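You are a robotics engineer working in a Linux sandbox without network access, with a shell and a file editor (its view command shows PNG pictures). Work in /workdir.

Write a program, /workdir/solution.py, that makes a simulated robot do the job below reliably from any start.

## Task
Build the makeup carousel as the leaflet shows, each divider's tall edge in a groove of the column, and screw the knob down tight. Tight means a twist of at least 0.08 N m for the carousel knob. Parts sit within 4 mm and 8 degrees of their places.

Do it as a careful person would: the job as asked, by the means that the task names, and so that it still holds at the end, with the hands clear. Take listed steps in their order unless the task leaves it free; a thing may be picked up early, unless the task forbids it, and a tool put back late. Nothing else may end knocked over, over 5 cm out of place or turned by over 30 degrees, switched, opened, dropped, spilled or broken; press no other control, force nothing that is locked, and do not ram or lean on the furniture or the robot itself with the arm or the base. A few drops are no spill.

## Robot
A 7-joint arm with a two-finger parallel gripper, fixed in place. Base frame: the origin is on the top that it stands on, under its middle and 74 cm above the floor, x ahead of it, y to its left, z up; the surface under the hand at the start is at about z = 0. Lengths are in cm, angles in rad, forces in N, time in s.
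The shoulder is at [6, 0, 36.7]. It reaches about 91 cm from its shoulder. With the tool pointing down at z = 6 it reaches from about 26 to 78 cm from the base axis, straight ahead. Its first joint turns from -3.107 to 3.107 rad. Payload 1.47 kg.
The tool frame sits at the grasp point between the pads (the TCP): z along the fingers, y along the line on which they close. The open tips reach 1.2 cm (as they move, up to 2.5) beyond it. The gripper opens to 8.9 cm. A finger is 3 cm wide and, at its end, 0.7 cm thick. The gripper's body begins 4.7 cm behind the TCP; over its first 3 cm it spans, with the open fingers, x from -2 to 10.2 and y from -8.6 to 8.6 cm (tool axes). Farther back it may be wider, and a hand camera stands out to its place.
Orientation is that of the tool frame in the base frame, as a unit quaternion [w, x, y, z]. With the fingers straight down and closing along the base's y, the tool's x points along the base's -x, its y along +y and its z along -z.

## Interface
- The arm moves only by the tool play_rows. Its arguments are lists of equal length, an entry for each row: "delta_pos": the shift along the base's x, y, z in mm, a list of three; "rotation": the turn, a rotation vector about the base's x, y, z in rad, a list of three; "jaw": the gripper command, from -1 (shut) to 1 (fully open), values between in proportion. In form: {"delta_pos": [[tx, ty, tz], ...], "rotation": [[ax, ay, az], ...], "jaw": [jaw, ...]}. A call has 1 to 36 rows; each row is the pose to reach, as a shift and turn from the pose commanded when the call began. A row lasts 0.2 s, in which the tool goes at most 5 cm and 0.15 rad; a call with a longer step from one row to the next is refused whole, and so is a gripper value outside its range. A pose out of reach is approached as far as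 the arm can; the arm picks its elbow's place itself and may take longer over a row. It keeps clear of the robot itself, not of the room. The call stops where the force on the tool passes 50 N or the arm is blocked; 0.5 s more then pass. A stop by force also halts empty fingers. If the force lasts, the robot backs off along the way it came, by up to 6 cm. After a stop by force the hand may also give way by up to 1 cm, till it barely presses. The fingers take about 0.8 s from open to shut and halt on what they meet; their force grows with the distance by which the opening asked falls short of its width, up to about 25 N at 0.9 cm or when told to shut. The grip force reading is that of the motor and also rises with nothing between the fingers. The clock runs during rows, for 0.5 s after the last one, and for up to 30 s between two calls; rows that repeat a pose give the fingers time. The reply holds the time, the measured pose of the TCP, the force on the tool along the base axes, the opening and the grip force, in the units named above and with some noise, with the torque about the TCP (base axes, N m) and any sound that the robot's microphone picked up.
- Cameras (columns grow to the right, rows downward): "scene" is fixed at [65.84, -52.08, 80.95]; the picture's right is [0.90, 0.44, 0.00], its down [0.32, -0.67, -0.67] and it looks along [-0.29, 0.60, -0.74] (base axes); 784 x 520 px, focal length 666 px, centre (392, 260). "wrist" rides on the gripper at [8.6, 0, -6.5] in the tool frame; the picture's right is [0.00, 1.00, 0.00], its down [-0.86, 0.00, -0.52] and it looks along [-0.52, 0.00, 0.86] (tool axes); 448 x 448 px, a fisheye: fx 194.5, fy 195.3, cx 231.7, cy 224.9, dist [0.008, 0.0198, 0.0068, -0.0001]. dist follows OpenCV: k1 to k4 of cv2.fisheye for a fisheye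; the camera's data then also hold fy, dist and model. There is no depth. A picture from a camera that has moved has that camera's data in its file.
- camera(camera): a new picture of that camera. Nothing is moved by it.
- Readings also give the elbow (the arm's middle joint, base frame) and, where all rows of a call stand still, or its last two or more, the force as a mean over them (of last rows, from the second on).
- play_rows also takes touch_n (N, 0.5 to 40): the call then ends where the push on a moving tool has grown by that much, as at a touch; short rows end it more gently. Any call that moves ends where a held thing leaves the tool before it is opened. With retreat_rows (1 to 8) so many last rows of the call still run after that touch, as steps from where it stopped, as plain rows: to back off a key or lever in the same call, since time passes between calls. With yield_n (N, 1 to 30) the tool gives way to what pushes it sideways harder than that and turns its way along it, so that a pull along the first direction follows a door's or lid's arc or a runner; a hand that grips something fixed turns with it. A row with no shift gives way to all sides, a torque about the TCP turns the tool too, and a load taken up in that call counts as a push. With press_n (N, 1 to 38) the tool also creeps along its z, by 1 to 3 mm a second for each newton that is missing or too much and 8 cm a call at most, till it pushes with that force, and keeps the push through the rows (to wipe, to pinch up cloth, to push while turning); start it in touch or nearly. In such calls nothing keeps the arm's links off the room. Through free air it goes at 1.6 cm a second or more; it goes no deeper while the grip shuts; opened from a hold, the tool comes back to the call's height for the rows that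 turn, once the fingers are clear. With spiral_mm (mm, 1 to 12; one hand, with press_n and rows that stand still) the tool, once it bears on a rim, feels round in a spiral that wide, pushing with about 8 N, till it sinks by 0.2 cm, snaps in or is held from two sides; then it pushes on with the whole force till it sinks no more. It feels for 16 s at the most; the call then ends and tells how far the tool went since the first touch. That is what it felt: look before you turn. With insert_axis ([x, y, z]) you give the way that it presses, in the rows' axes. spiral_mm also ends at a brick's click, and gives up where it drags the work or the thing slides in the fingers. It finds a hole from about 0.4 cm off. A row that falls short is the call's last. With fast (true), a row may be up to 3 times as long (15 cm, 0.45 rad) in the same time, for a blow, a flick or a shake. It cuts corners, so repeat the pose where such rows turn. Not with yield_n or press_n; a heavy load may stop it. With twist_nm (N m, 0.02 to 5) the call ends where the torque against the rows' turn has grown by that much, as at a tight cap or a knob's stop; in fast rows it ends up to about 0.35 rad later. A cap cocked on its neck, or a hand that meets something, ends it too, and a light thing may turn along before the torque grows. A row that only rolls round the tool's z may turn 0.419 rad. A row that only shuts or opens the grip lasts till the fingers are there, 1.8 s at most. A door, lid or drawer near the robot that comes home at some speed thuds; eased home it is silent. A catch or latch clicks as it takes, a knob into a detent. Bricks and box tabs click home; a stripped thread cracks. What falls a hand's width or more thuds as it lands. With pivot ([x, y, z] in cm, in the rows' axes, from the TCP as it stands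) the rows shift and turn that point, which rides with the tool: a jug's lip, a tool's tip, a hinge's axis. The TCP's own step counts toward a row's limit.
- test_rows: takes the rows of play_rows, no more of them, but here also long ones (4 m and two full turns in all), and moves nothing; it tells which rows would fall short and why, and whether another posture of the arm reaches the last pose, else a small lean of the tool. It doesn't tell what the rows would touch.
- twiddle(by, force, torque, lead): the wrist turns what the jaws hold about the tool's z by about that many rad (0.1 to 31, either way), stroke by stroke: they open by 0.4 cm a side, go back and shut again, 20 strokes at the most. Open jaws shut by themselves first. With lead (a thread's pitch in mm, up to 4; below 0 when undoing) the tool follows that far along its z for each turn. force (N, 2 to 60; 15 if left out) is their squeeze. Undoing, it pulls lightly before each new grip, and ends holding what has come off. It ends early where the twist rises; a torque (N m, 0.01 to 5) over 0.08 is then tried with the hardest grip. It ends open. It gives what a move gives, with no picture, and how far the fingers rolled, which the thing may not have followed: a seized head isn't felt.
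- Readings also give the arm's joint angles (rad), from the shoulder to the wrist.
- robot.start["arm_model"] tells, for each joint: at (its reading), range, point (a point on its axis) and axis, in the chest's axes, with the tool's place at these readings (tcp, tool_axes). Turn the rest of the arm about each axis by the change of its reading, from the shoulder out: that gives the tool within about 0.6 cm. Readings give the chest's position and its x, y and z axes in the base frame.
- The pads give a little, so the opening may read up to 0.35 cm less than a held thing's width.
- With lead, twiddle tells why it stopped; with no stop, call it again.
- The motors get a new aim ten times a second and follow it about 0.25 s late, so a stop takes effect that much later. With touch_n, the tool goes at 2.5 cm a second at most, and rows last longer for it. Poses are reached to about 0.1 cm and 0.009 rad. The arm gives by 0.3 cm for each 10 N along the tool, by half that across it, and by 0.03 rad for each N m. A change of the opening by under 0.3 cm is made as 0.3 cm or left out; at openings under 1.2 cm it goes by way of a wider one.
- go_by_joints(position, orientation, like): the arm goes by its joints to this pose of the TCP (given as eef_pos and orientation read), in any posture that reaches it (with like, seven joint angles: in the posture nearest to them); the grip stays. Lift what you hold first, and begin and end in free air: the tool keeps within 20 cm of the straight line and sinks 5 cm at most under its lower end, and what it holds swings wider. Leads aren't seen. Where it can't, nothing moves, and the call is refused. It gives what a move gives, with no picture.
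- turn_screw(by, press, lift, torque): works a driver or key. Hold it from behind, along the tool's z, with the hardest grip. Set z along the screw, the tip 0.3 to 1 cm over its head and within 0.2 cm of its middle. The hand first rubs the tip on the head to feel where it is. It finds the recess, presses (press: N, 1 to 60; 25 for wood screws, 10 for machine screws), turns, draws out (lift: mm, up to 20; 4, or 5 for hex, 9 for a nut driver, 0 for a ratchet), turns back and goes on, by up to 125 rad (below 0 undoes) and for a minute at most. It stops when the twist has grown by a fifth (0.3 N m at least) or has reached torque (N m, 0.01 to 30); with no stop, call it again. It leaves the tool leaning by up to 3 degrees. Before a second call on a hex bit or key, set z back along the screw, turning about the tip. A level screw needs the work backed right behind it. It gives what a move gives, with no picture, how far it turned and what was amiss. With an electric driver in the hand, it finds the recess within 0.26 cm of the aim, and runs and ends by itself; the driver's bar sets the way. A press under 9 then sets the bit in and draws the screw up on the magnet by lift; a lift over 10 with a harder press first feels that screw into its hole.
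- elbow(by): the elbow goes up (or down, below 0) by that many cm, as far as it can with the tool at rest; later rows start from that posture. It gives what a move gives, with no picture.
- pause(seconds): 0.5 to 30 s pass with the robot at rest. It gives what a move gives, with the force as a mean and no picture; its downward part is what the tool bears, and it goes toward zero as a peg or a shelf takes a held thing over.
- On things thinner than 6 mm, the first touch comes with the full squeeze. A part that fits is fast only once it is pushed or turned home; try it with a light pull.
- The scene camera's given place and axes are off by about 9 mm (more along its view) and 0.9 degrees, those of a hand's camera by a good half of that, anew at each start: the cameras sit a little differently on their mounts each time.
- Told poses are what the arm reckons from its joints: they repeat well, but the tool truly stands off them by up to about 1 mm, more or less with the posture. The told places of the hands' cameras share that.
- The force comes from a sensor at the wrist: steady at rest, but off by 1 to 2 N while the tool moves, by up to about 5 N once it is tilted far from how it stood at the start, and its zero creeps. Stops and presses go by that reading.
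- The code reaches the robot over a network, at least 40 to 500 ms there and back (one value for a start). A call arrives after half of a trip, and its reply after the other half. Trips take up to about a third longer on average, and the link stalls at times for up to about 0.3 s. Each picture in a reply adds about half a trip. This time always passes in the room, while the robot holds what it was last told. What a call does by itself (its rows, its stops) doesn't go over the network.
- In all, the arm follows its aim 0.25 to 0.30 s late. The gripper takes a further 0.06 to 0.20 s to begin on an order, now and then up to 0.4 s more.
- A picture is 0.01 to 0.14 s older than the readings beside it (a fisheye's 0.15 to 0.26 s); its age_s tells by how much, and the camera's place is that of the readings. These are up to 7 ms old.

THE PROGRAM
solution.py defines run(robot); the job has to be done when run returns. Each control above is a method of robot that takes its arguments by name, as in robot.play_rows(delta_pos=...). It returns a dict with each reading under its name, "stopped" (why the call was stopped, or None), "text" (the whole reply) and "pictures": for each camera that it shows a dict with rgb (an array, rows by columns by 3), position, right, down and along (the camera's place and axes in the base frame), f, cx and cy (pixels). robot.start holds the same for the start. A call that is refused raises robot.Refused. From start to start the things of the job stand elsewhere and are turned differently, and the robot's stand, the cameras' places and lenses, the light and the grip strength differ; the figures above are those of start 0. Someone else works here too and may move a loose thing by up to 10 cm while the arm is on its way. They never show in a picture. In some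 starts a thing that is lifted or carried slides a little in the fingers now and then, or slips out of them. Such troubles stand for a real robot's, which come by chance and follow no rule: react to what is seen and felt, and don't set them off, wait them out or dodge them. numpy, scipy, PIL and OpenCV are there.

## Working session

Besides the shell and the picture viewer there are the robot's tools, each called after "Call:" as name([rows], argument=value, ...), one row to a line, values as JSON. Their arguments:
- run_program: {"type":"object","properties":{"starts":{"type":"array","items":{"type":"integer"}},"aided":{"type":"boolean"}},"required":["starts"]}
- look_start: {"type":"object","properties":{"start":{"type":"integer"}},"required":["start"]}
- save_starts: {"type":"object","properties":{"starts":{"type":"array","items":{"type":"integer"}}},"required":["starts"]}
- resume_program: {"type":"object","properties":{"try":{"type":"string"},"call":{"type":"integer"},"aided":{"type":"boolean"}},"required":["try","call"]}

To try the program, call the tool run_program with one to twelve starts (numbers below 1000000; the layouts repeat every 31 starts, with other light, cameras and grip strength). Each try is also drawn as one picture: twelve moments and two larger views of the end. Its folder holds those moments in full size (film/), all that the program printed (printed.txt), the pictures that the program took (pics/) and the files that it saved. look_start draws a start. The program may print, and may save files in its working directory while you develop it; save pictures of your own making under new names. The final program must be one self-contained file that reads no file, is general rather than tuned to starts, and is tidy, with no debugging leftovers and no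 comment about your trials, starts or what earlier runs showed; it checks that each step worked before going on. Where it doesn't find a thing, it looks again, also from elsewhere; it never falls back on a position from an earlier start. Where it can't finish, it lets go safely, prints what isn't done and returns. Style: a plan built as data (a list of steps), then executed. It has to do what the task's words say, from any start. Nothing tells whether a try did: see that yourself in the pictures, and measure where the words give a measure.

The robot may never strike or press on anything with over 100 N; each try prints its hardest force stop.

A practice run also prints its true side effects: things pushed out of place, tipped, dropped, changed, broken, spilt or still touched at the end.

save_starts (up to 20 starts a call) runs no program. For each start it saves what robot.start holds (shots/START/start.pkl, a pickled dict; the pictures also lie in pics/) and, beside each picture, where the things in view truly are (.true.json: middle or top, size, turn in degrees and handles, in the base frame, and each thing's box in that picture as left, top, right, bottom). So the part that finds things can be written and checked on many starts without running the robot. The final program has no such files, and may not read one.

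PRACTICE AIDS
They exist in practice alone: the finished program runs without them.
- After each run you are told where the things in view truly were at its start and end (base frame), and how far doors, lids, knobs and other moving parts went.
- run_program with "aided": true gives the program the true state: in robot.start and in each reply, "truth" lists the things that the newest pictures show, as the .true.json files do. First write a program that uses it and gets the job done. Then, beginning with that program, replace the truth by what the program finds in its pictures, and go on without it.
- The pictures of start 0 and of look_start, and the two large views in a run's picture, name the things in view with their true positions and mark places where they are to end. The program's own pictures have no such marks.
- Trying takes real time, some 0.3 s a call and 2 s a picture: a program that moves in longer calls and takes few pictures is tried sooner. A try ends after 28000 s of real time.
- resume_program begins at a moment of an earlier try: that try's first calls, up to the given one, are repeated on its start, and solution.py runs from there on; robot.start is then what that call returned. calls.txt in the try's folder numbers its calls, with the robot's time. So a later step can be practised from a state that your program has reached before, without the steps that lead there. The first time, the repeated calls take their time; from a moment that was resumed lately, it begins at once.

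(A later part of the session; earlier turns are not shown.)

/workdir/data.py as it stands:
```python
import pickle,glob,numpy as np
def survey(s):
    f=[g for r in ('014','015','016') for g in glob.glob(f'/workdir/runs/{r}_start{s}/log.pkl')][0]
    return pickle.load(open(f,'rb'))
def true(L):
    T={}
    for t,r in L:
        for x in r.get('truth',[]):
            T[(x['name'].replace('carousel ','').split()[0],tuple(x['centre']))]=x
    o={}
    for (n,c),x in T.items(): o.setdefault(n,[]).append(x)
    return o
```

View /workdir/tmp/o.png

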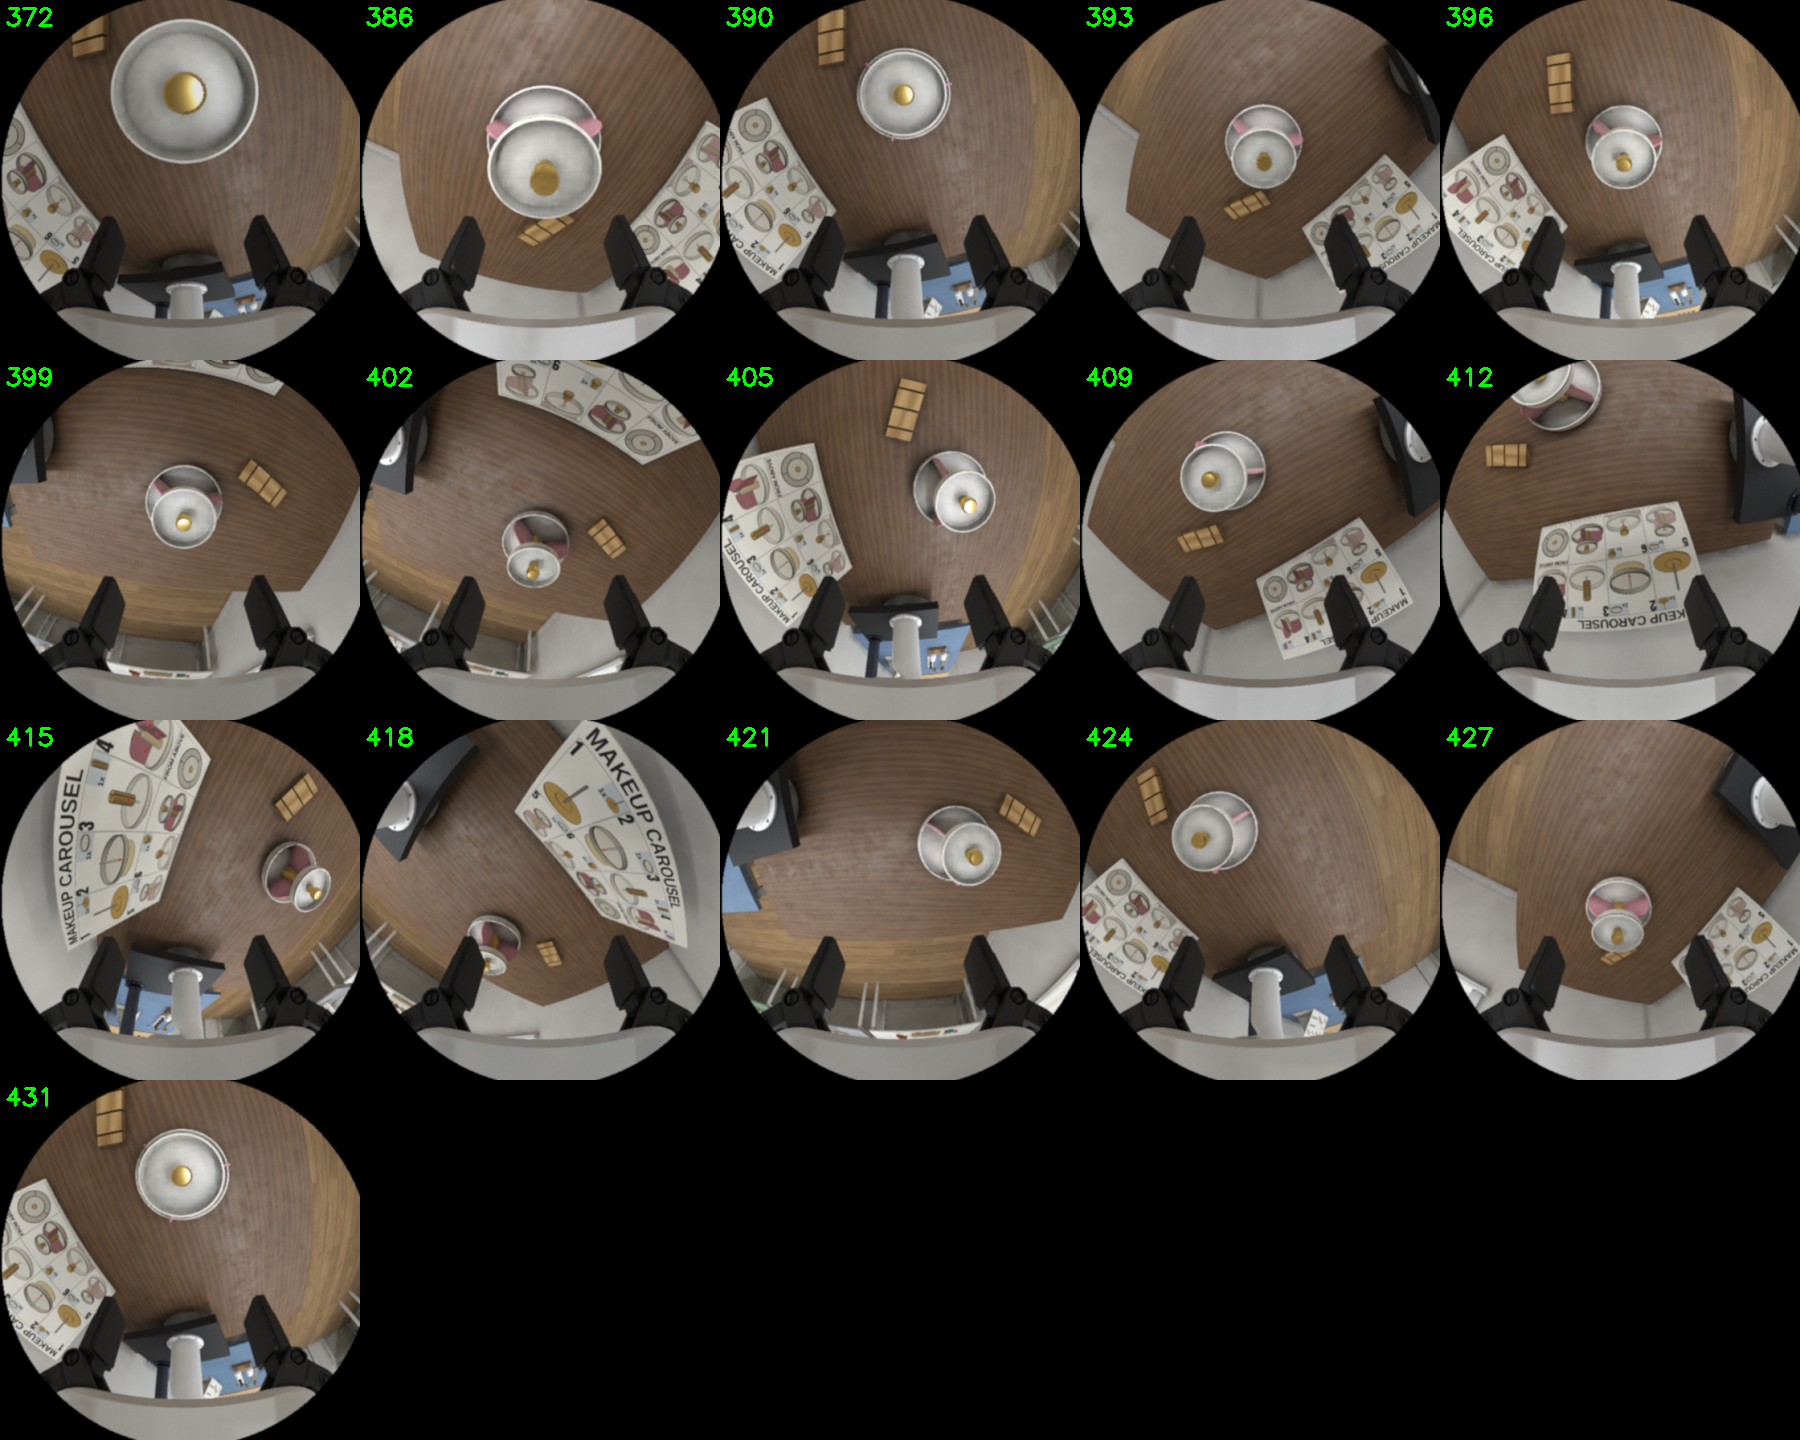

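View /workdir/tmp/o2.png

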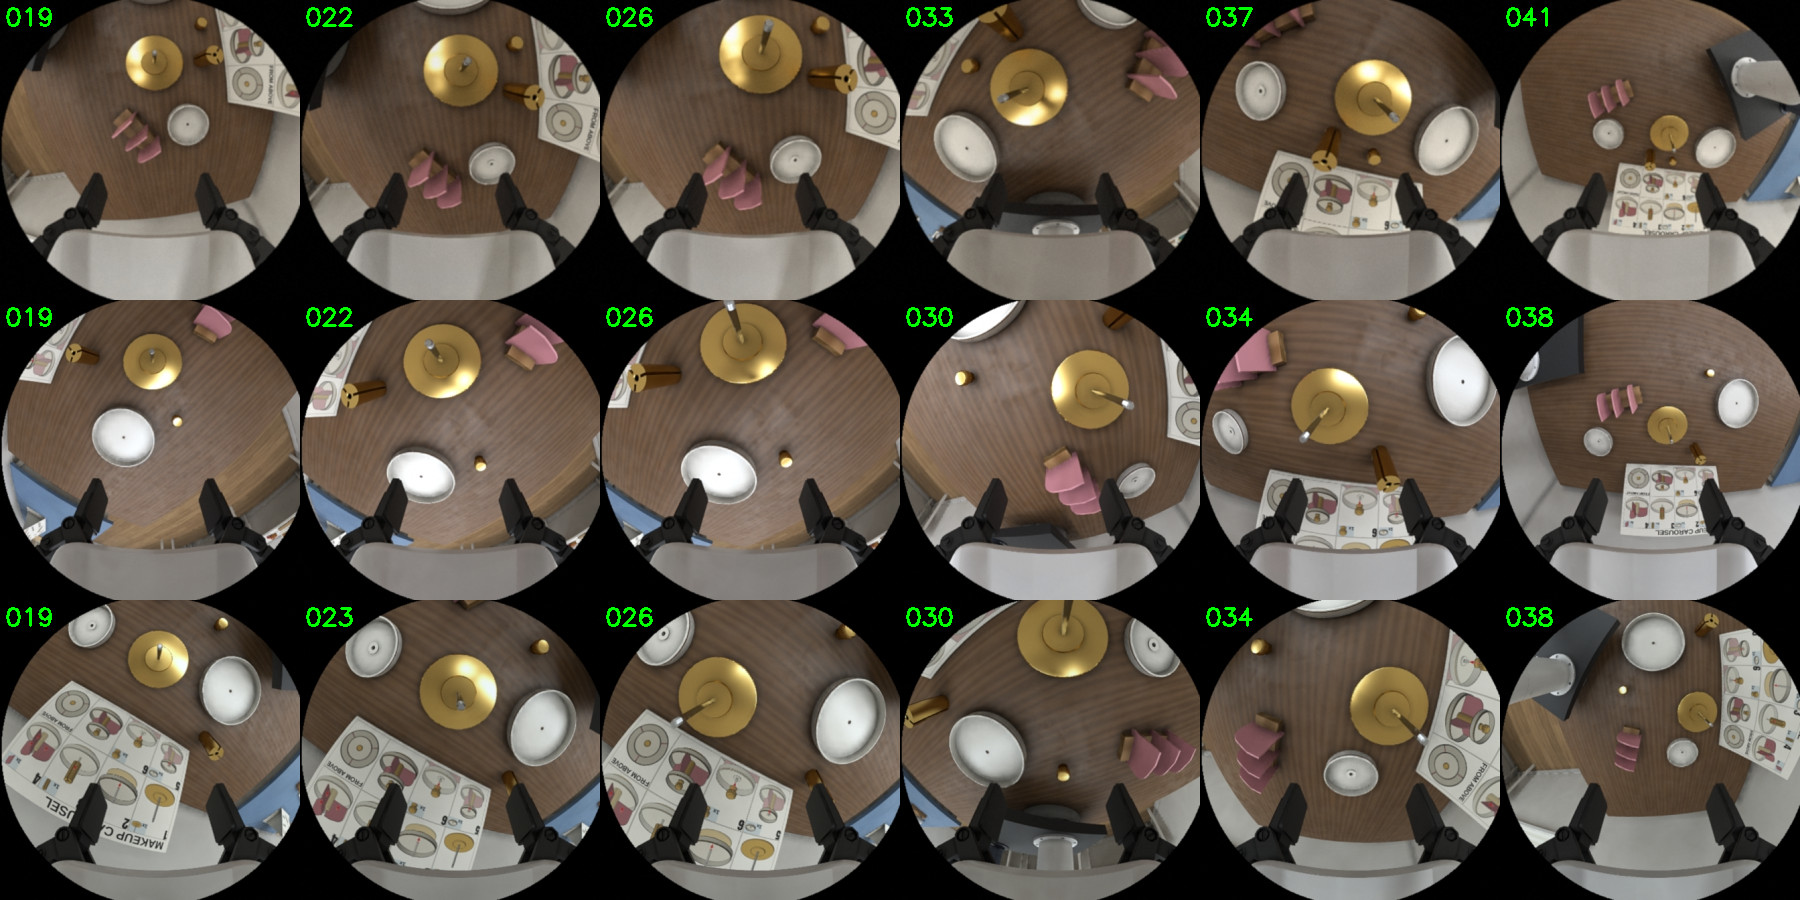

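```bash
cd /workdir && sed -n 1,520p solution.py
```

```text
"""Builds the makeup carousel: large dish, column, three dividers, small dish, knob.

Everything is found with the wrist camera, whose mount is first calibrated on the round parts.
Lengths are in cm, angles in rad, forces in N. A part's frame has its origin in the middle of its
underside and z up; a divider's origin is the lower end of its tall edge, with x along the plate.
"""
import contextlib
import copy
import itertools
from dataclasses import dataclass

import cv2
import numpy as np
from scipy import ndimage
from scipy.optimize import least_squares
from scipy.spatial import ConvexHull
from scipy.spatial.transform import Rotation

UP = np.array([0.0, 0.0, 1.0])
SHOULDER = np.array([6.0, 0.0, 36.7])


class Trouble(Exception):
    """Something did not turn out as intended."""


class Slipped(Trouble):
    """The held part has left the fingers."""


# ---------------------------------------------------------------- geometry

def wrap(angle):
    return (angle + np.pi) % (2 * np.pi) - np.pi


def heading(angle):
    return np.array([np.cos(angle), np.sin(angle), 0.0])


def turn(vector):
    return Rotation.from_rotvec(vector).as_matrix()


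def turn_between(first, second):
    return Rotation.from_matrix(second @ first.T).as_rotvec()


def flat(vector):
    return float(np.hypot(vector[0], vector[1]))


def unit(vector):
    return vector / np.linalg.norm(vector, axis=-1, keepdims=True)


def bearing(point):
    return np.arctan2(point[1] - SHOULDER[1], point[0] - SHOULDER[0])


def pointing_down(yaw, pitch=0.0):
    """Tool axes with x along yaw; a positive pitch swings the fingers toward x."""
    return turn(UP * yaw) @ np.diag([1.0, -1.0, -1.0]) @ turn([0, pitch, 0])


def circle(radius, height, count=72):
    """Points and anticlockwise tangents of a level circle round the z axis."""
    angles = np.arange(count) * 2 * np.pi / count
    spokes = np.c_[np.cos(angles), np.sin(angles), np.zeros(count)]
    return spokes * radius + UP * height, np.cross(UP, spokes)


class Pose:
    def __init__(self, position=(0, 0, 0), axes=None):
        self.p = np.array(position, float)
        self.R = np.eye(3) if axes is None else np.array(axes, float)

    @staticmethod
    def upright(x, y, z=0.0, yaw=0.0):
        return Pose([x, y, z], turn(UP * yaw))

    @property
    def yaw(self):
        """Direction of x over the table, taken from y so that a pitch leaves it alone."""
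        return np.arctan2(self.R[1, 1], self.R[0, 1]) - np.copysign(np.pi / 2, self.R[2, 2])

    def __matmul__(self, other):
        return Pose(self.p + self.R @ other.p, self.R @ other.R)

    def __call__(self, points):
        return np.asarray(points, float) @ self.R.T + self.p

    def inverse(self):
        return Pose(-self.R.T @ self.p, self.R.T)

    def shifted(self, shift):
        return Pose(self.p + shift, self.R)

    def at_height(self, z):
        return Pose([self.p[0], self.p[1], z], self.R)

    def moved(self, six):
        """This pose after a shift and a turn on the spot, both given in the base's axes."""
        return Pose(self.p + six[:3], turn(six[3:]) @ self.R)

    def nudged(self, six):
        """This pose after a shift and a turn, both given in its own axes."""
        return self @ Pose(six[:3], turn(six[3:6]))


# ---------------------------------------------------------------- the parts

@dataclass(eq=False)
class Part:
    name: str
    colour: str
    corners: np.ndarray     # of its convex hull
    radius: float = 0.0     # of its top edge, if it is round
    height: float = 0.0

    @property
    def middle(self):
        return (self.corners.min(0) + self.corners.max(0)) / 2


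def round_part(name, colour, *rings):
    corners = np.vstack([circle(radius, height, 36)[0] for radius, height in rings])
    return Part(name, colour, corners, *rings[-1])


def flat_part(name, colour, profile, thickness):
    corners = np.array([(x, y, z) for x, z in profile for y in (-thickness / 2, thickness / 2)])
    return Part(name, colour, corners, height=corners[:, 2].max())


FOOT = round_part("foot", "gold", (7.55, 0), (7.55, 0.8))
LARGE_DISH = round_part("large dish", "white", (9.5, 0), (9.5, 2.8))
COLUMN = round_part("column", "gold", (2.0, 0), (2.0, 10))
SMALL_DISH = round_part("small dish", "white", (6.1, 0), (6.1, 2.4))
KNOB = round_part("knob", "gold", (1.14, 0), (1.5, 1.3), (1.5, 3.0), (1.2, 3.3))
DIVIDER = flat_part("divider", "pink", [(0, 0), (8.2, 0), (8.2, 5.0), (8.0, 6.1), (7.5, 7.1), (6.7, 7.9),
                                        (5.7, 8.45), (2.5, 9.6), (0, 9.6)], 0.4)
LEAFLET = Part("leaflet", "white", np.array([(0, -21, 0), (0, 21, 0), (13.4, 21, 26.5), (13.4, -21, 26.5)]))
BLOCK = flat_part("block", "gold", [(1.1, -0.6), (7.1, -0.6), (7.1, 1.6), (1.1, 1.6)], 5.0)   # round one divider
ROD_TIP = round_part("rod", "steel", (0.3, 14.3))
GROOVES = np.radians([0, 120, -120])
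SEATS = {LARGE_DISH: 1.8, COLUMN: 2.2, DIVIDER: 2.2, SMALL_DISH: 12.2, KNOB: 13.8}    # heights of undersides
SLOT_FLOOR = 0.6        # of the block in which the dividers stand


def box_points(low, high):
    """Points on the faces of a box, at most 1.2 apart, and on its middle lines."""
    ticks = [np.linspace(a, b, 2 * int(np.ceil((b - a) / 2.4)) + 1) for a, b in zip(low, high)]
    points = np.stack(np.meshgrid(*ticks), -1).reshape(-1, 3)
    return points[((points == low) | (points == high)).any(1)]


def finger_retreat(width):
    """How far the fingers draw back as they open."""
    return 1.25 * (width / 8.9) ** 3


def finger_points(width):
    """The tip, the root and the links of one finger at that opening, in the tool's frame."""
    half, back = width / 2, finger_retreat(width)
    return [box_points([-1.5, half, 0.5 - back], [1.5, half + 0.7, 2.45 - back]),
            box_points([-1.5, half, -2.5 - back], [1.5, half + 1.5, 0.6 - back]),
            box_points([-1.8, half, -6], [1.8, max(half + 4.2, 5), -2.2 - back])]


def hand_points(width):
    """Points on the fingers, the gripper, the camera and the wrist, in the tool's frame."""
    finger = np.vstack(finger_points(width))
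    return np.vstack([finger, finger * [1, -1, 1],
                      box_points([-3.5, -5.5, -13], [3.5, 5.5, -4.4]),
                      box_points([-5.5, -2.5, -13], [-3.5, 2.5, -8]),
                      box_points([4, -3, -11], [12, 3, -5.3]),
                      box_points([-4.5, -4.5, -25], [4.5, 4.5, -15])])


# ---------------------------------------------------------------- pictures

def ramp(values, low, high):
    return np.clip((values - low) / (high - low), 0, 1).astype(np.float32)


class View:
    """One wrist picture: its fisheye geometry and how much each pixel has the parts' colours."""

    def __init__(self, picture, tool, width, mount):
        self.tool, self.width = tool, width
        self.told = Pose(picture["position"], np.c_[picture["right"], picture["down"], picture["along"]])
        self.focal = np.array([picture["f"], picture["fy"]])
        self.centre = np.array([picture["cx"], picture["cy"]])
        self.lens = np.r_[picture["dist"][::-1], 1.0]
        self.rgb = rgb = picture["rgb"].astype(np.float32)
        self.light = (rgb / 255) ** 2.2

        # The gripper's grey body at the picture's lower edge serves as the white reference.
        logs = np.log(cv2.GaussianBlur(rgb, (0, 0), 0.7) + 4)
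        logs -= np.median(logs[434:445, 195:255], axis=(0, 1))
        red, yellow = logs[..., 0] - logs[..., 1], logs[..., 1] - logs[..., 2]
        self.blush = red - yellow
        self.glare = ramp(rgb[..., 0], 243, 252)
        gold = ramp(yellow - red, 0.08, 0.22)
        beside_gold = cv2.dilate(cv2.blur(gold, (3, 3)), np.ones((15, 15), np.uint8))
        self.shades = {
            "pink": ramp(self.blush, 0.12, 0.32),
            "gold": np.maximum(gold, self.glare * beside_gold),
            "white": ramp(abs(red) + abs(yellow), 0.22, 0.12) * ramp(logs.mean(2), -0.55, -0.3),
        }
        self.use_mount(mount)

    def use_mount(self, mount):
        """Corrects the camera's told place, and marks the pixels that the hand leaves clear."""
        self.camera = self.told.nudged(mount)
        rows, columns = np.indices(self.glare.shape)
        body_edge = self.pixels(self.tool([3.8, 0, -4.6]))
        lowest = np.where(abs(columns - body_edge[0]) < 50, body_edge[1] - 8, 335)
        self.clear = (np.hypot(rows - 223.5, columns - 223.5) < 217) & (rows < lowest)
        fingers = [self.tool(points * [1, side, 1]) for points in finger_points(self.width) for side in (1, -1)]
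        self.clear = self.without(fingers).clear

    def without(self, bodies, but=()):
        """This view with the bodies, each given by points that span it, blanked out, but for those before them."""
        blank = np.zeros(self.clear.shape, np.uint8)
        for points, value in [(points, 1) for points in bodies] + [(points, 0) for points in but]:
            cv2.fillConvexPoly(blank, cv2.convexHull(np.round(self.pixels(points)).astype(np.int32)), value)
        view = copy.copy(self)
        view.clear = self.clear & (cv2.dilate(blank, np.ones((5, 5), np.uint8)) == 0)
        return view

    def pixels(self, points):
        local = (np.asarray(points, float) - self.camera.p) @ self.camera.R
        off_axis = np.hypot(local[..., 0], local[..., 1]) + 1e-9
        angle = np.arctan2(off_axis, local[..., 2])
        scale = angle * np.polyval(self.lens, angle ** 2) / off_axis
        return local[..., :2] * scale[..., None] * self.focal + self.centre

    def rays(self, pixels):
        plane = (np.asarray(pixels, float) - self.centre) / self.focal
        angle = bent = np.linalg.norm(plane, axis=-1, keepdims=True) + 1e-9
        for _ in range(12):
            angle = bent / np.polyval(self.lens, angle ** 2)
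        return np.concatenate([plane * np.sin(angle) / bent, np.cos(angle)], -1) @ self.camera.R.T

    def sample(self, image, points):
        """The image's values at these points of the room; NaN where they are out of sight."""
        u, v = np.moveaxis(self.pixels(points), -1, 0)
        return ndimage.map_coordinates(np.where(self.clear, image, np.nan), [v, u], order=1, cval=np.nan)

    def shade(self, part):
        return self.shades[part.colour]


# ---------------------------------------------------------------- fitting shapes to pictures

@dataclass
class Edges:
    """Points of a model, and where a picture shows the edges that belong to them."""
    view: View
    points: np.ndarray
    found: np.ndarray
    normals: np.ndarray

    def misfit(self, pose):
        return ((self.view.pixels(pose(self.points)) - self.found) * self.normals).sum(1)


def find_edges(view, image, pose, points, tangents, reach):
    """The steepest outward fall (in a colour image: change) within reach pixels of each point."""
    at = view.pixels(pose(points))
    normals = (view.pixels(pose(points + 0.01 * tangents)) - at)[:, ::-1] * [-1, 1]
    normals /= np.linalg.norm(normals, axis=1, keepdims=True) + 1e-12
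    steps = np.arange(-reach - 1, reach + 1.01, 0.25)
    probes = (at[:, None] + steps[:, None] * normals[:, None]).astype(np.float32)
    slope = 4 * ndimage.gaussian_filter1d(cv2.remap(image, probes, None, cv2.INTER_CUBIC), 2, axis=1, order=1)
    slope = np.linalg.norm(slope, axis=2) if image.ndim == 3 else -slope
    peak = np.argmax(slope[:, 4:-4], axis=1) + 4
    before, top, after = (slope[np.arange(len(at)), peak + k] for k in (-1, 0, 1))
    offset = steps[peak] + 0.125 * (before - after) / np.minimum(before - 2 * top + after, -1e-9)
    good = (top >= np.maximum(before, after)) & (top > max(0.25 * np.percentile(top, 70), 0.006))
    good &= view.sample(view.glare, pose(points)) >= 0
    return Edges(view, points[good], (at + offset[:, None] * normals)[good], normals[good])


def outline(view, part, pose):
    """Points and tangents, in the part's frame, along its silhouette."""
    sights = pose(part.corners) - view.camera.p
    ahead = sights.mean(0) / np.linalg.norm(sights.mean(0))
    right = np.cross(ahead, [0.6, 0.7, 0.39])
    plane = sights @ np.c_[right, np.cross(ahead, right)] / (sights @ ahead)[:, None]
    ring = part.corners[cv2.convexHull(100 * plane.astype(np.float32), clockwise=True, returnPoints=False)[:, 0]]
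    sides = np.roll(ring, -1, axis=0) - ring
    lengths = np.linalg.norm(view.pixels(pose(ring + sides)) - view.pixels(pose(ring)), axis=1)
    marks = np.arange(0.5, 80) / 80 * lengths.sum()
    side = np.searchsorted(np.cumsum(lengths), marks)
    share = 1 - (np.cumsum(lengths)[side] - marks) / lengths[side]
    return ring[side] + share[:, None] * sides[side], sides[side] / np.linalg.norm(sides[side], axis=1)[:, None]


# The ways in which a fitted thing may move: rows of a shift and a turn, in the base's axes.
TUMBLING = np.eye(6)
FLOATING = TUMBLING[[0, 1, 2, 5]]
SLIDING = TUMBLING[[0, 1, 5]]


def fit(gather, pose, reaches, freedom=SLIDING):
    """Moves a pose onto the edges that gather(pose, reach) finds; also gives their share that fits."""
    share = 0.0
    for reach in reaches:
        found = gather(pose, reach)
        if sum(len(edges.points) for edges in found) < 8:
            return pose, 0.0

        def misfit(x):
            moved, blur = pose.moved(x[1:] @ freedom), 0.6 * np.tanh(x[0])
            return np.concatenate([edges.misfit(moved) + blur for edges in found] + [x[:1], 0.2 * x[1:]])

        result = least_squares(misfit, np.zeros(1 + len(freedom)), loss="cauchy", f_scale=0.2 * reach, max_nfev=15)
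        pose, share = pose.moved(result.x[1:] @ freedom), np.mean(abs(result.fun) < 0.6)
    return pose, share


def outline_edges(view, part, pose, reach):
    return find_edges(view, view.shade(part), pose, *outline(view, part, pose), reach)


def fit_outline(views, part, pose, freedom=SLIDING, reaches=(8, 4, 2)):
    return fit(lambda pose, reach: [outline_edges(view, part, pose, reach) for view in views], pose, reaches, freedom)[0]


def likeness(views, part, pose):
    """1 where the part's colour fills its silhouette and ends there, 0 or less where nothing shows."""
    scores = []
    for view in views:
        shape = np.zeros(view.clear.shape, np.uint8)
        corners = view.pixels(pose(outline(view, part, pose)[0]))
        cv2.fillPoly(shape, [np.round(corners * 16).astype(np.int32)], 1, shift=4)
        near, far = (cv2.dilate(shape, np.ones((size, size), np.uint8)) for size in (3, 9))
        body, border = (shape > 0) & view.clear, (far > near) & view.clear
        if body.sum() > 0.4 * shape.sum() and border.any():
            scores.append(view.shade(part)[body].mean() - view.shade(part)[border].mean())
    return np.mean(scores) if scores else 0.0


def rim_edges(view, part, pose, reach):
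    """Edges of a round part's top rim, where that stands out against what lies below."""
    points, tangents = circle(part.radius, part.height, 90 if part.radius > 3 else 30)
    if part.colour == "white":
        usable = ((pose.inverse()(view.camera.p) - points) * np.cross(tangents, UP)).sum(1) < 0
    else:
        usable = ~(view.sample(view.glare, pose(points * [0.95, 0.95, 1])) > 0.5) | (part is not FOOT)
    channel = view.light[..., 1 if part.colour == "gold" else 2].copy()
    return find_edges(view, channel, pose, points[usable], tangents[usable], reach)


def fit_rim(view, part, pose, freedom=SLIDING):
    return fit(lambda pose, reach: [rim_edges(view, part, pose, reach)], pose, (3, 1.5), freedom)


def column_marks():
    """Points and tangents along the column's top rim and the sides of its grooves; one is along x."""
    rim, along_rim = circle(COLUMN.radius, COLUMN.height, 60)
    sides = np.array([(r, y, COLUMN.height) for r in np.linspace(1.05, 1.85, 8) for y in (-0.23, 0.23)])
    points = np.vstack([rim[2:19], sides])
    tangents = np.vstack([along_rim[2:19], np.tile([1.0, 0, 0], (len(sides), 1))])
    turns = [turn(UP * angle).T for angle in GROOVES]
    return np.vstack([points @ each for each in turns]), np.vstack([tangents @ each for each in turns])


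def fit_column(view, pose):
    """The column's exact place and the direction of its grooves, seen from above."""
    pose = fit(lambda pose, reach: [find_edges(view, view.light, pose, *circle(COLUMN.radius, COLUMN.height), reach)],
               pose, (2.5,), SLIDING[:2])[0]
    rings = pose([circle(radius, COLUMN.height, 180)[0] for radius in np.linspace(1.1, 1.8, 6)])
    colours = np.nan_to_num([view.sample(view.rgb[..., channel], rings) for channel in range(3)])
    contrast = np.linalg.norm(colours - ndimage.median_filter(colours, (1, 1, 33), mode="wrap"), axis=0)
    profile = ndimage.uniform_filter1d(np.sqrt(contrast).reshape(-1, 60).mean(0), 9, mode="wrap")
    pose = pose.moved([0, 0, 0, 0, 0, wrap(profile.argmax() * np.pi / 30) / 3])
    return fit(lambda pose, reach: [find_edges(view, view.light, pose, *column_marks(), reach)], pose, (2, 1.5, 1.5))


def fit_held(view, part, pose):
    """The column or knob between the fingers, from its top rim and the near side of its lower edge."""
    ahead, beside = view.tool.R[:, 0], view.tool.R[:, 1]
    rim, foot = circle(part.radius, part.height, 48), np.array(circle(part.corners[0, 0], 0))
    foot = foot[:, foot[0] @ pose.R.T @ ahead > 0.6 * part.corners[0, 0]]
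    slides = np.array([x * ahead - z * UP for x in np.arange(-0.8, 0.81, 0.07) for z in np.arange(-0.4, 2.4, 0.07)])

    def along(image, points):
        return np.nan_to_num(view.sample(image, pose(points) + slides[:, None])).mean(1)

    gold = ndimage.gaussian_filter(view.shade(part), 1.5)
    slope = np.sqrt(ndimage.gaussian_gradient_magnitude(view.rgb[..., 1], 1.2))
    far = rim[0][rim[0] @ pose.R.T @ ahead < -0.5 * part.radius]
    score = along(slope, rim[0])
    score = 1.5 * score / score.max() + sum(along(gold, arc * [0.75, 0.75, 1]) - along(gold, arc * [1.2, 1.2, 1])
                                            for arc in (far, foot[0]))
    tipping = [np.r_[np.cross(axis, -UP * part.height), axis] / 10 for axis in (ahead, beside)]

    def gather(pose, reach):
        return [find_edges(view, view.rgb / 255, pose, *rim, min(reach, 2.5)),
                find_edges(view, view.shade(part) if reach > 3 else view.rgb / 255, pose, *foot, reach)]

    freedom = np.vstack([TUMBLING[:3]] + tipping * (part is COLUMN))
    return fit(gather, pose.shifted(slides[score.argmax()]), (8, 3, 1.5), freedom)


def is_seated(view, part, pose):
    """Whether the view shows the part at that pose on the carousel."""
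    if part is DIVIDER:     # its play in the groove must not be taken for height
        seen = fit_outline([view], part, pose, np.vstack([FLOATING[2:], np.r_[pose.R[:, 0], 0, 0, 0]]))
        aside, below, above, alike = 0.65, 1.3, 0.42, 0.65
    elif part.colour == "white":
        seen = fit_rim(view, part, fit_outline([view], part, pose), FLOATING[:3])[0]
        aside, below, above, alike = 0.5, 0.7, 0.6, 0.2
    else:
        seen = fit_outline([view], part, pose, FLOATING[2:3])
        aside, below, above, alike = 0.5, 0.7, 0.3 if part is KNOB else 0.6, 0.2
    error = seen.p - pose.p
    return flat(error) < aside and -below < error[2] < above and likeness([view], part, seen) > alike


def calibrate(views, marks, mount, reaches, trust):
    """The camera mount with which round marks stand at the same places in all views.

    marks: (part, pose, the views that show it); trust: how firmly the given mount is kept.
    Gives the mount, the marks' poses and the share of the edges that fit.
    """
    x = np.r_[mount, np.ravel([[*pose.p[:2], 0] for _, pose, _ in marks])]

    def unpack(x):
        for view in views:
            view.camera = view.told.nudged(x[:6])
        return [Pose([px, py, 0]) for px, py, _ in x[6:].reshape(-1, 3)]

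    def misfit(x):
        gaps = [edges.misfit(pose) + blur for pose, blur, seen in zip(unpack(x), x[8::3], found) for edges in seen]
        return np.concatenate(gaps + [x[8::3], (x[:6] - mount) * trust * [1, 1, 1, 50, 50, 50]])

    for reach in reaches:
        found = [[(outline_edges if reach > 3 else rim_edges)(view, part, pose, reach) for view in seen_in]
                 for (part, _, seen_in), pose in zip(marks, unpack(x))]
        result = least_squares(misfit, x, loss="cauchy", f_scale=0.15 * reach, x_scale="jac", max_nfev=20)
        x = result.x
    for view in views:
        view.use_mount(x[:6])
    return x[:6], unpack(x), np.mean(abs(result.fun) < 0.5)


def find_hole(view, expected):
    """The ray to the middle of the dark hole that lies near the expected point, or None."""
    column, row = np.round(view.pixels(expected)).astype(int)
    grey = view.light.mean(2)
    smooth = ndimage.gaussian_filter(grey, 1.2)
    floor = cv2.morphologyEx(smooth, cv2.MORPH_CLOSE, cv2.getStructuringElement(cv2.MORPH_ELLIPSE, (21, 21)))
    rows, columns = np.indices(grey.shape)
    depth = (1 - smooth / (floor + 1e-4)) * (np.hypot(rows - row, columns - column) < 30)
    depth *= cv2.blur(view.shades["white"], (21, 21)) > 0.5
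    if depth.max() < 0.35:
        return None
    labels, _ = ndimage.label(depth > depth.max() / 2)
    hole = ndimage.binary_dilation(labels == labels.flat[depth.argmax()], iterations=2)
    return view.rays(ndimage.center_of_mass(np.clip(depth - 0.3 * depth.max(), 0, None) * hole)[::-1])


def knob_reversed(view, pose):
    """Whether the knob shows its hole, or its narrow neck, at the end that was taken for its head."""
    sight = unit(pose(KNOB.middle) - view.camera.p)
    head_on = sight @ pose.R[:, 2] < 0
    if abs(sight @ pose.R[:, 2]) > 0.75:
        rings = pose([circle(radius, KNOB.height * head_on)[0] for radius in (0.1, 0.3, 0.4, 0.5, 0.7)])
        *inner, outer = np.median(view.sample(view.rgb[..., 1], rings), axis=1)
        return (min(inner) < 0.84 * outer) == head_on
    across = np.outer(np.arange(-2, 2, 0.1), unit(np.cross(sight, pose.R[:, 2])))
    neck, head = (0.1 * np.nansum(view.sample(view.shade(KNOB), pose([0, 0, z]) + across)) for z in (0.9, 2.4))
    return neck > head + 0.3


def find_tip(view, pose):
    """The ray to the lower end of a held divider's tall edge, seen against the white dish, or None."""
    across, along = np.linspace(-1.2, 1.2, 81), np.arange(1.3, -2.7, -0.03)
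    stands_out = view.blush - 0.25 * np.log(cv2.GaussianBlur(view.rgb[..., 1], (0, 0), 0.7) + 4)
    strip = view.sample(stands_out, pose(np.stack(np.meshgrid(along, across, [0]), -1)[:, :, 0])).T
    strip = np.nan_to_num(strip - np.linspace(strip[:, :10].mean(1), strip[:, -10:].mean(1), 81).T)[:, 15:-15]
    strength = ndimage.uniform_filter1d(strip, 13).max(1)
    falls = np.convolve(strength, np.repeat([-1, 1], 6) / 6, "same")
    for gone in range(16, len(along) - 14):
        if strength[gone:gone + 12].max() < 0.085 < np.median(strength[gone - 16:gone]):
            end = gone - 10 + falls[gone - 10:gone + 1].argmax()
            rows = slice(max(end - 35, 0), end - 4)
            weights = np.clip(strip[rows] - 0.4 * strip[rows].max(1, keepdims=True), 1e-6, None)
            middle = np.polyfit(along[rows], weights @ across[15:-15] / weights.sum(1), 1)
            return unit(pose([along[end], np.polyval(middle, along[end]), 0]) - view.camera.p)
    return None


# ---------------------------------------------------------------- searching the table

GRID_STEP = 0.4


def table_map(views, part, centre, span, height):
    """A grid over the table, and per view how much each of its points has the part's colour."""
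    ticks = np.arange(-span, span, GRID_STEP)
    grid = np.stack(np.meshgrid(ticks + centre[0], ticks + centre[1], [height]), -1)[:, :, 0]
    return grid, np.ma.masked_invalid([view.sample(view.shade(part), grid) for view in views])


def blobs(views, part, centre, span, height):
    """Middle, long direction and area of each patch in which most views see the part's colour."""
    grid, seen = table_map(views, part, centre, span, height)
    agreed = (seen.mean(0).filled(0) > 0.75) & (seen.count(0) >= min(2, len(views)))
    labels, count = ndimage.label(agreed, np.ones((3, 3)))
    for label in range(1, count + 1):
        points = grid[labels == label][:, :2]
        if len(points) >= 5:
            long_way = np.linalg.eigh(np.cov(points.T))[1][:, 1]
            yield points.mean(0), np.arctan2(long_way[1], long_way[0]), len(points) * GRID_STEP ** 2
```

```bash
cd /workdir && cat lib.py; cat ed.py
```

```text
from data import *; from mont import mont
import glob as _g
for _f in sorted(_g.glob('/workdir/src/*.py')): exec(compile(open(_f).read(),_f,'exec'))
from dev import q2R
def toolof(r): return Pose(r['eef_pos'],q2R(r['orientation']))
def views(L,tags,mount=np.zeros(6)):
    return [View(r['pictures']['wrist'],toolof(r['last']),r['last']['width'],mount) for t,r in L if t in tags]
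def tpose(t,part):
    y=np.radians(t['yaw']); P=Pose.upright(*t['centre'][:2],t['foot_top_z'][0],y)
    if part is DIVIDER: P=P@Pose([-4.1,0,0])
    return P
def draw(v,items,scale=2,img=None):
    im=cv2.resize((v.rgb if img is None else np.dstack([img*255]*3)).astype(np.uint8)[...,::-1],None,fx=scale,fy=scale,interpolation=cv2.INTER_CUBIC)
    for P in items:
        for u in v.pixels(P): cv2.circle(im,tuple(np.round(((u+.5)*scale-.5)*16).astype(int).tolist()),12,(0,255,0),-1,cv2.LINE_AA,4)
    return im
import re as _re
class Run:
    def __init__(s,name):
        s.name=name; s.L=pickle.load(open(f'/workdir/runs/{name}/log.pkl','rb')); s.notes=open(f'/workdir/runs/{name}/notes.txt').read().split('\n')
        m=[l for l in s.notes if '] fine [' in l]
        s.mount=np.array(m[-1].split('fine [')[1].split(']')[0].split(),float) if m else np.zeros(6)
    def view(s,i):
        r=s.L[i][2]; p=dict(r['pictures']['wrist']); p['rgb']=cv2.imdecode(p['rgb'],1)
        return View(p,toolof(r['last']),r['last']['width'],s.mount)
    def calls(s,text): return [int(l[1:].split()[0]) for l in s.notes if text in l]
    def truth(s,i,name,near=None):
        T=[t for t in s.L[i][2].get('truth',[]) if name.split()[-1] in t['name'] and name.split()[0] in t['name']]
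        if near is None: return T
        return min(T,key=lambda t:np.linalg.norm(np.array(t['centre'])-near)) if T else None
def sub(f,a,b,c=1):
    f='/workdir/src/'+f
    import glob; f=glob.glob(f+'*')[0]
    s=open(f).read(); assert a in s,(f,a); open(f,'w').write(s.replace(a,b,c))
def cut(f,a,b,new):
    """replace from the start of a up to the start of b"""
    import glob; f=glob.glob('/workdir/src/'+f+'*')[0]
    s=open(f).read(); i=s.index(a); j=s.index(b,i) if b else len(s); open(f,'w').write(s[:i]+new+s[j:])
```

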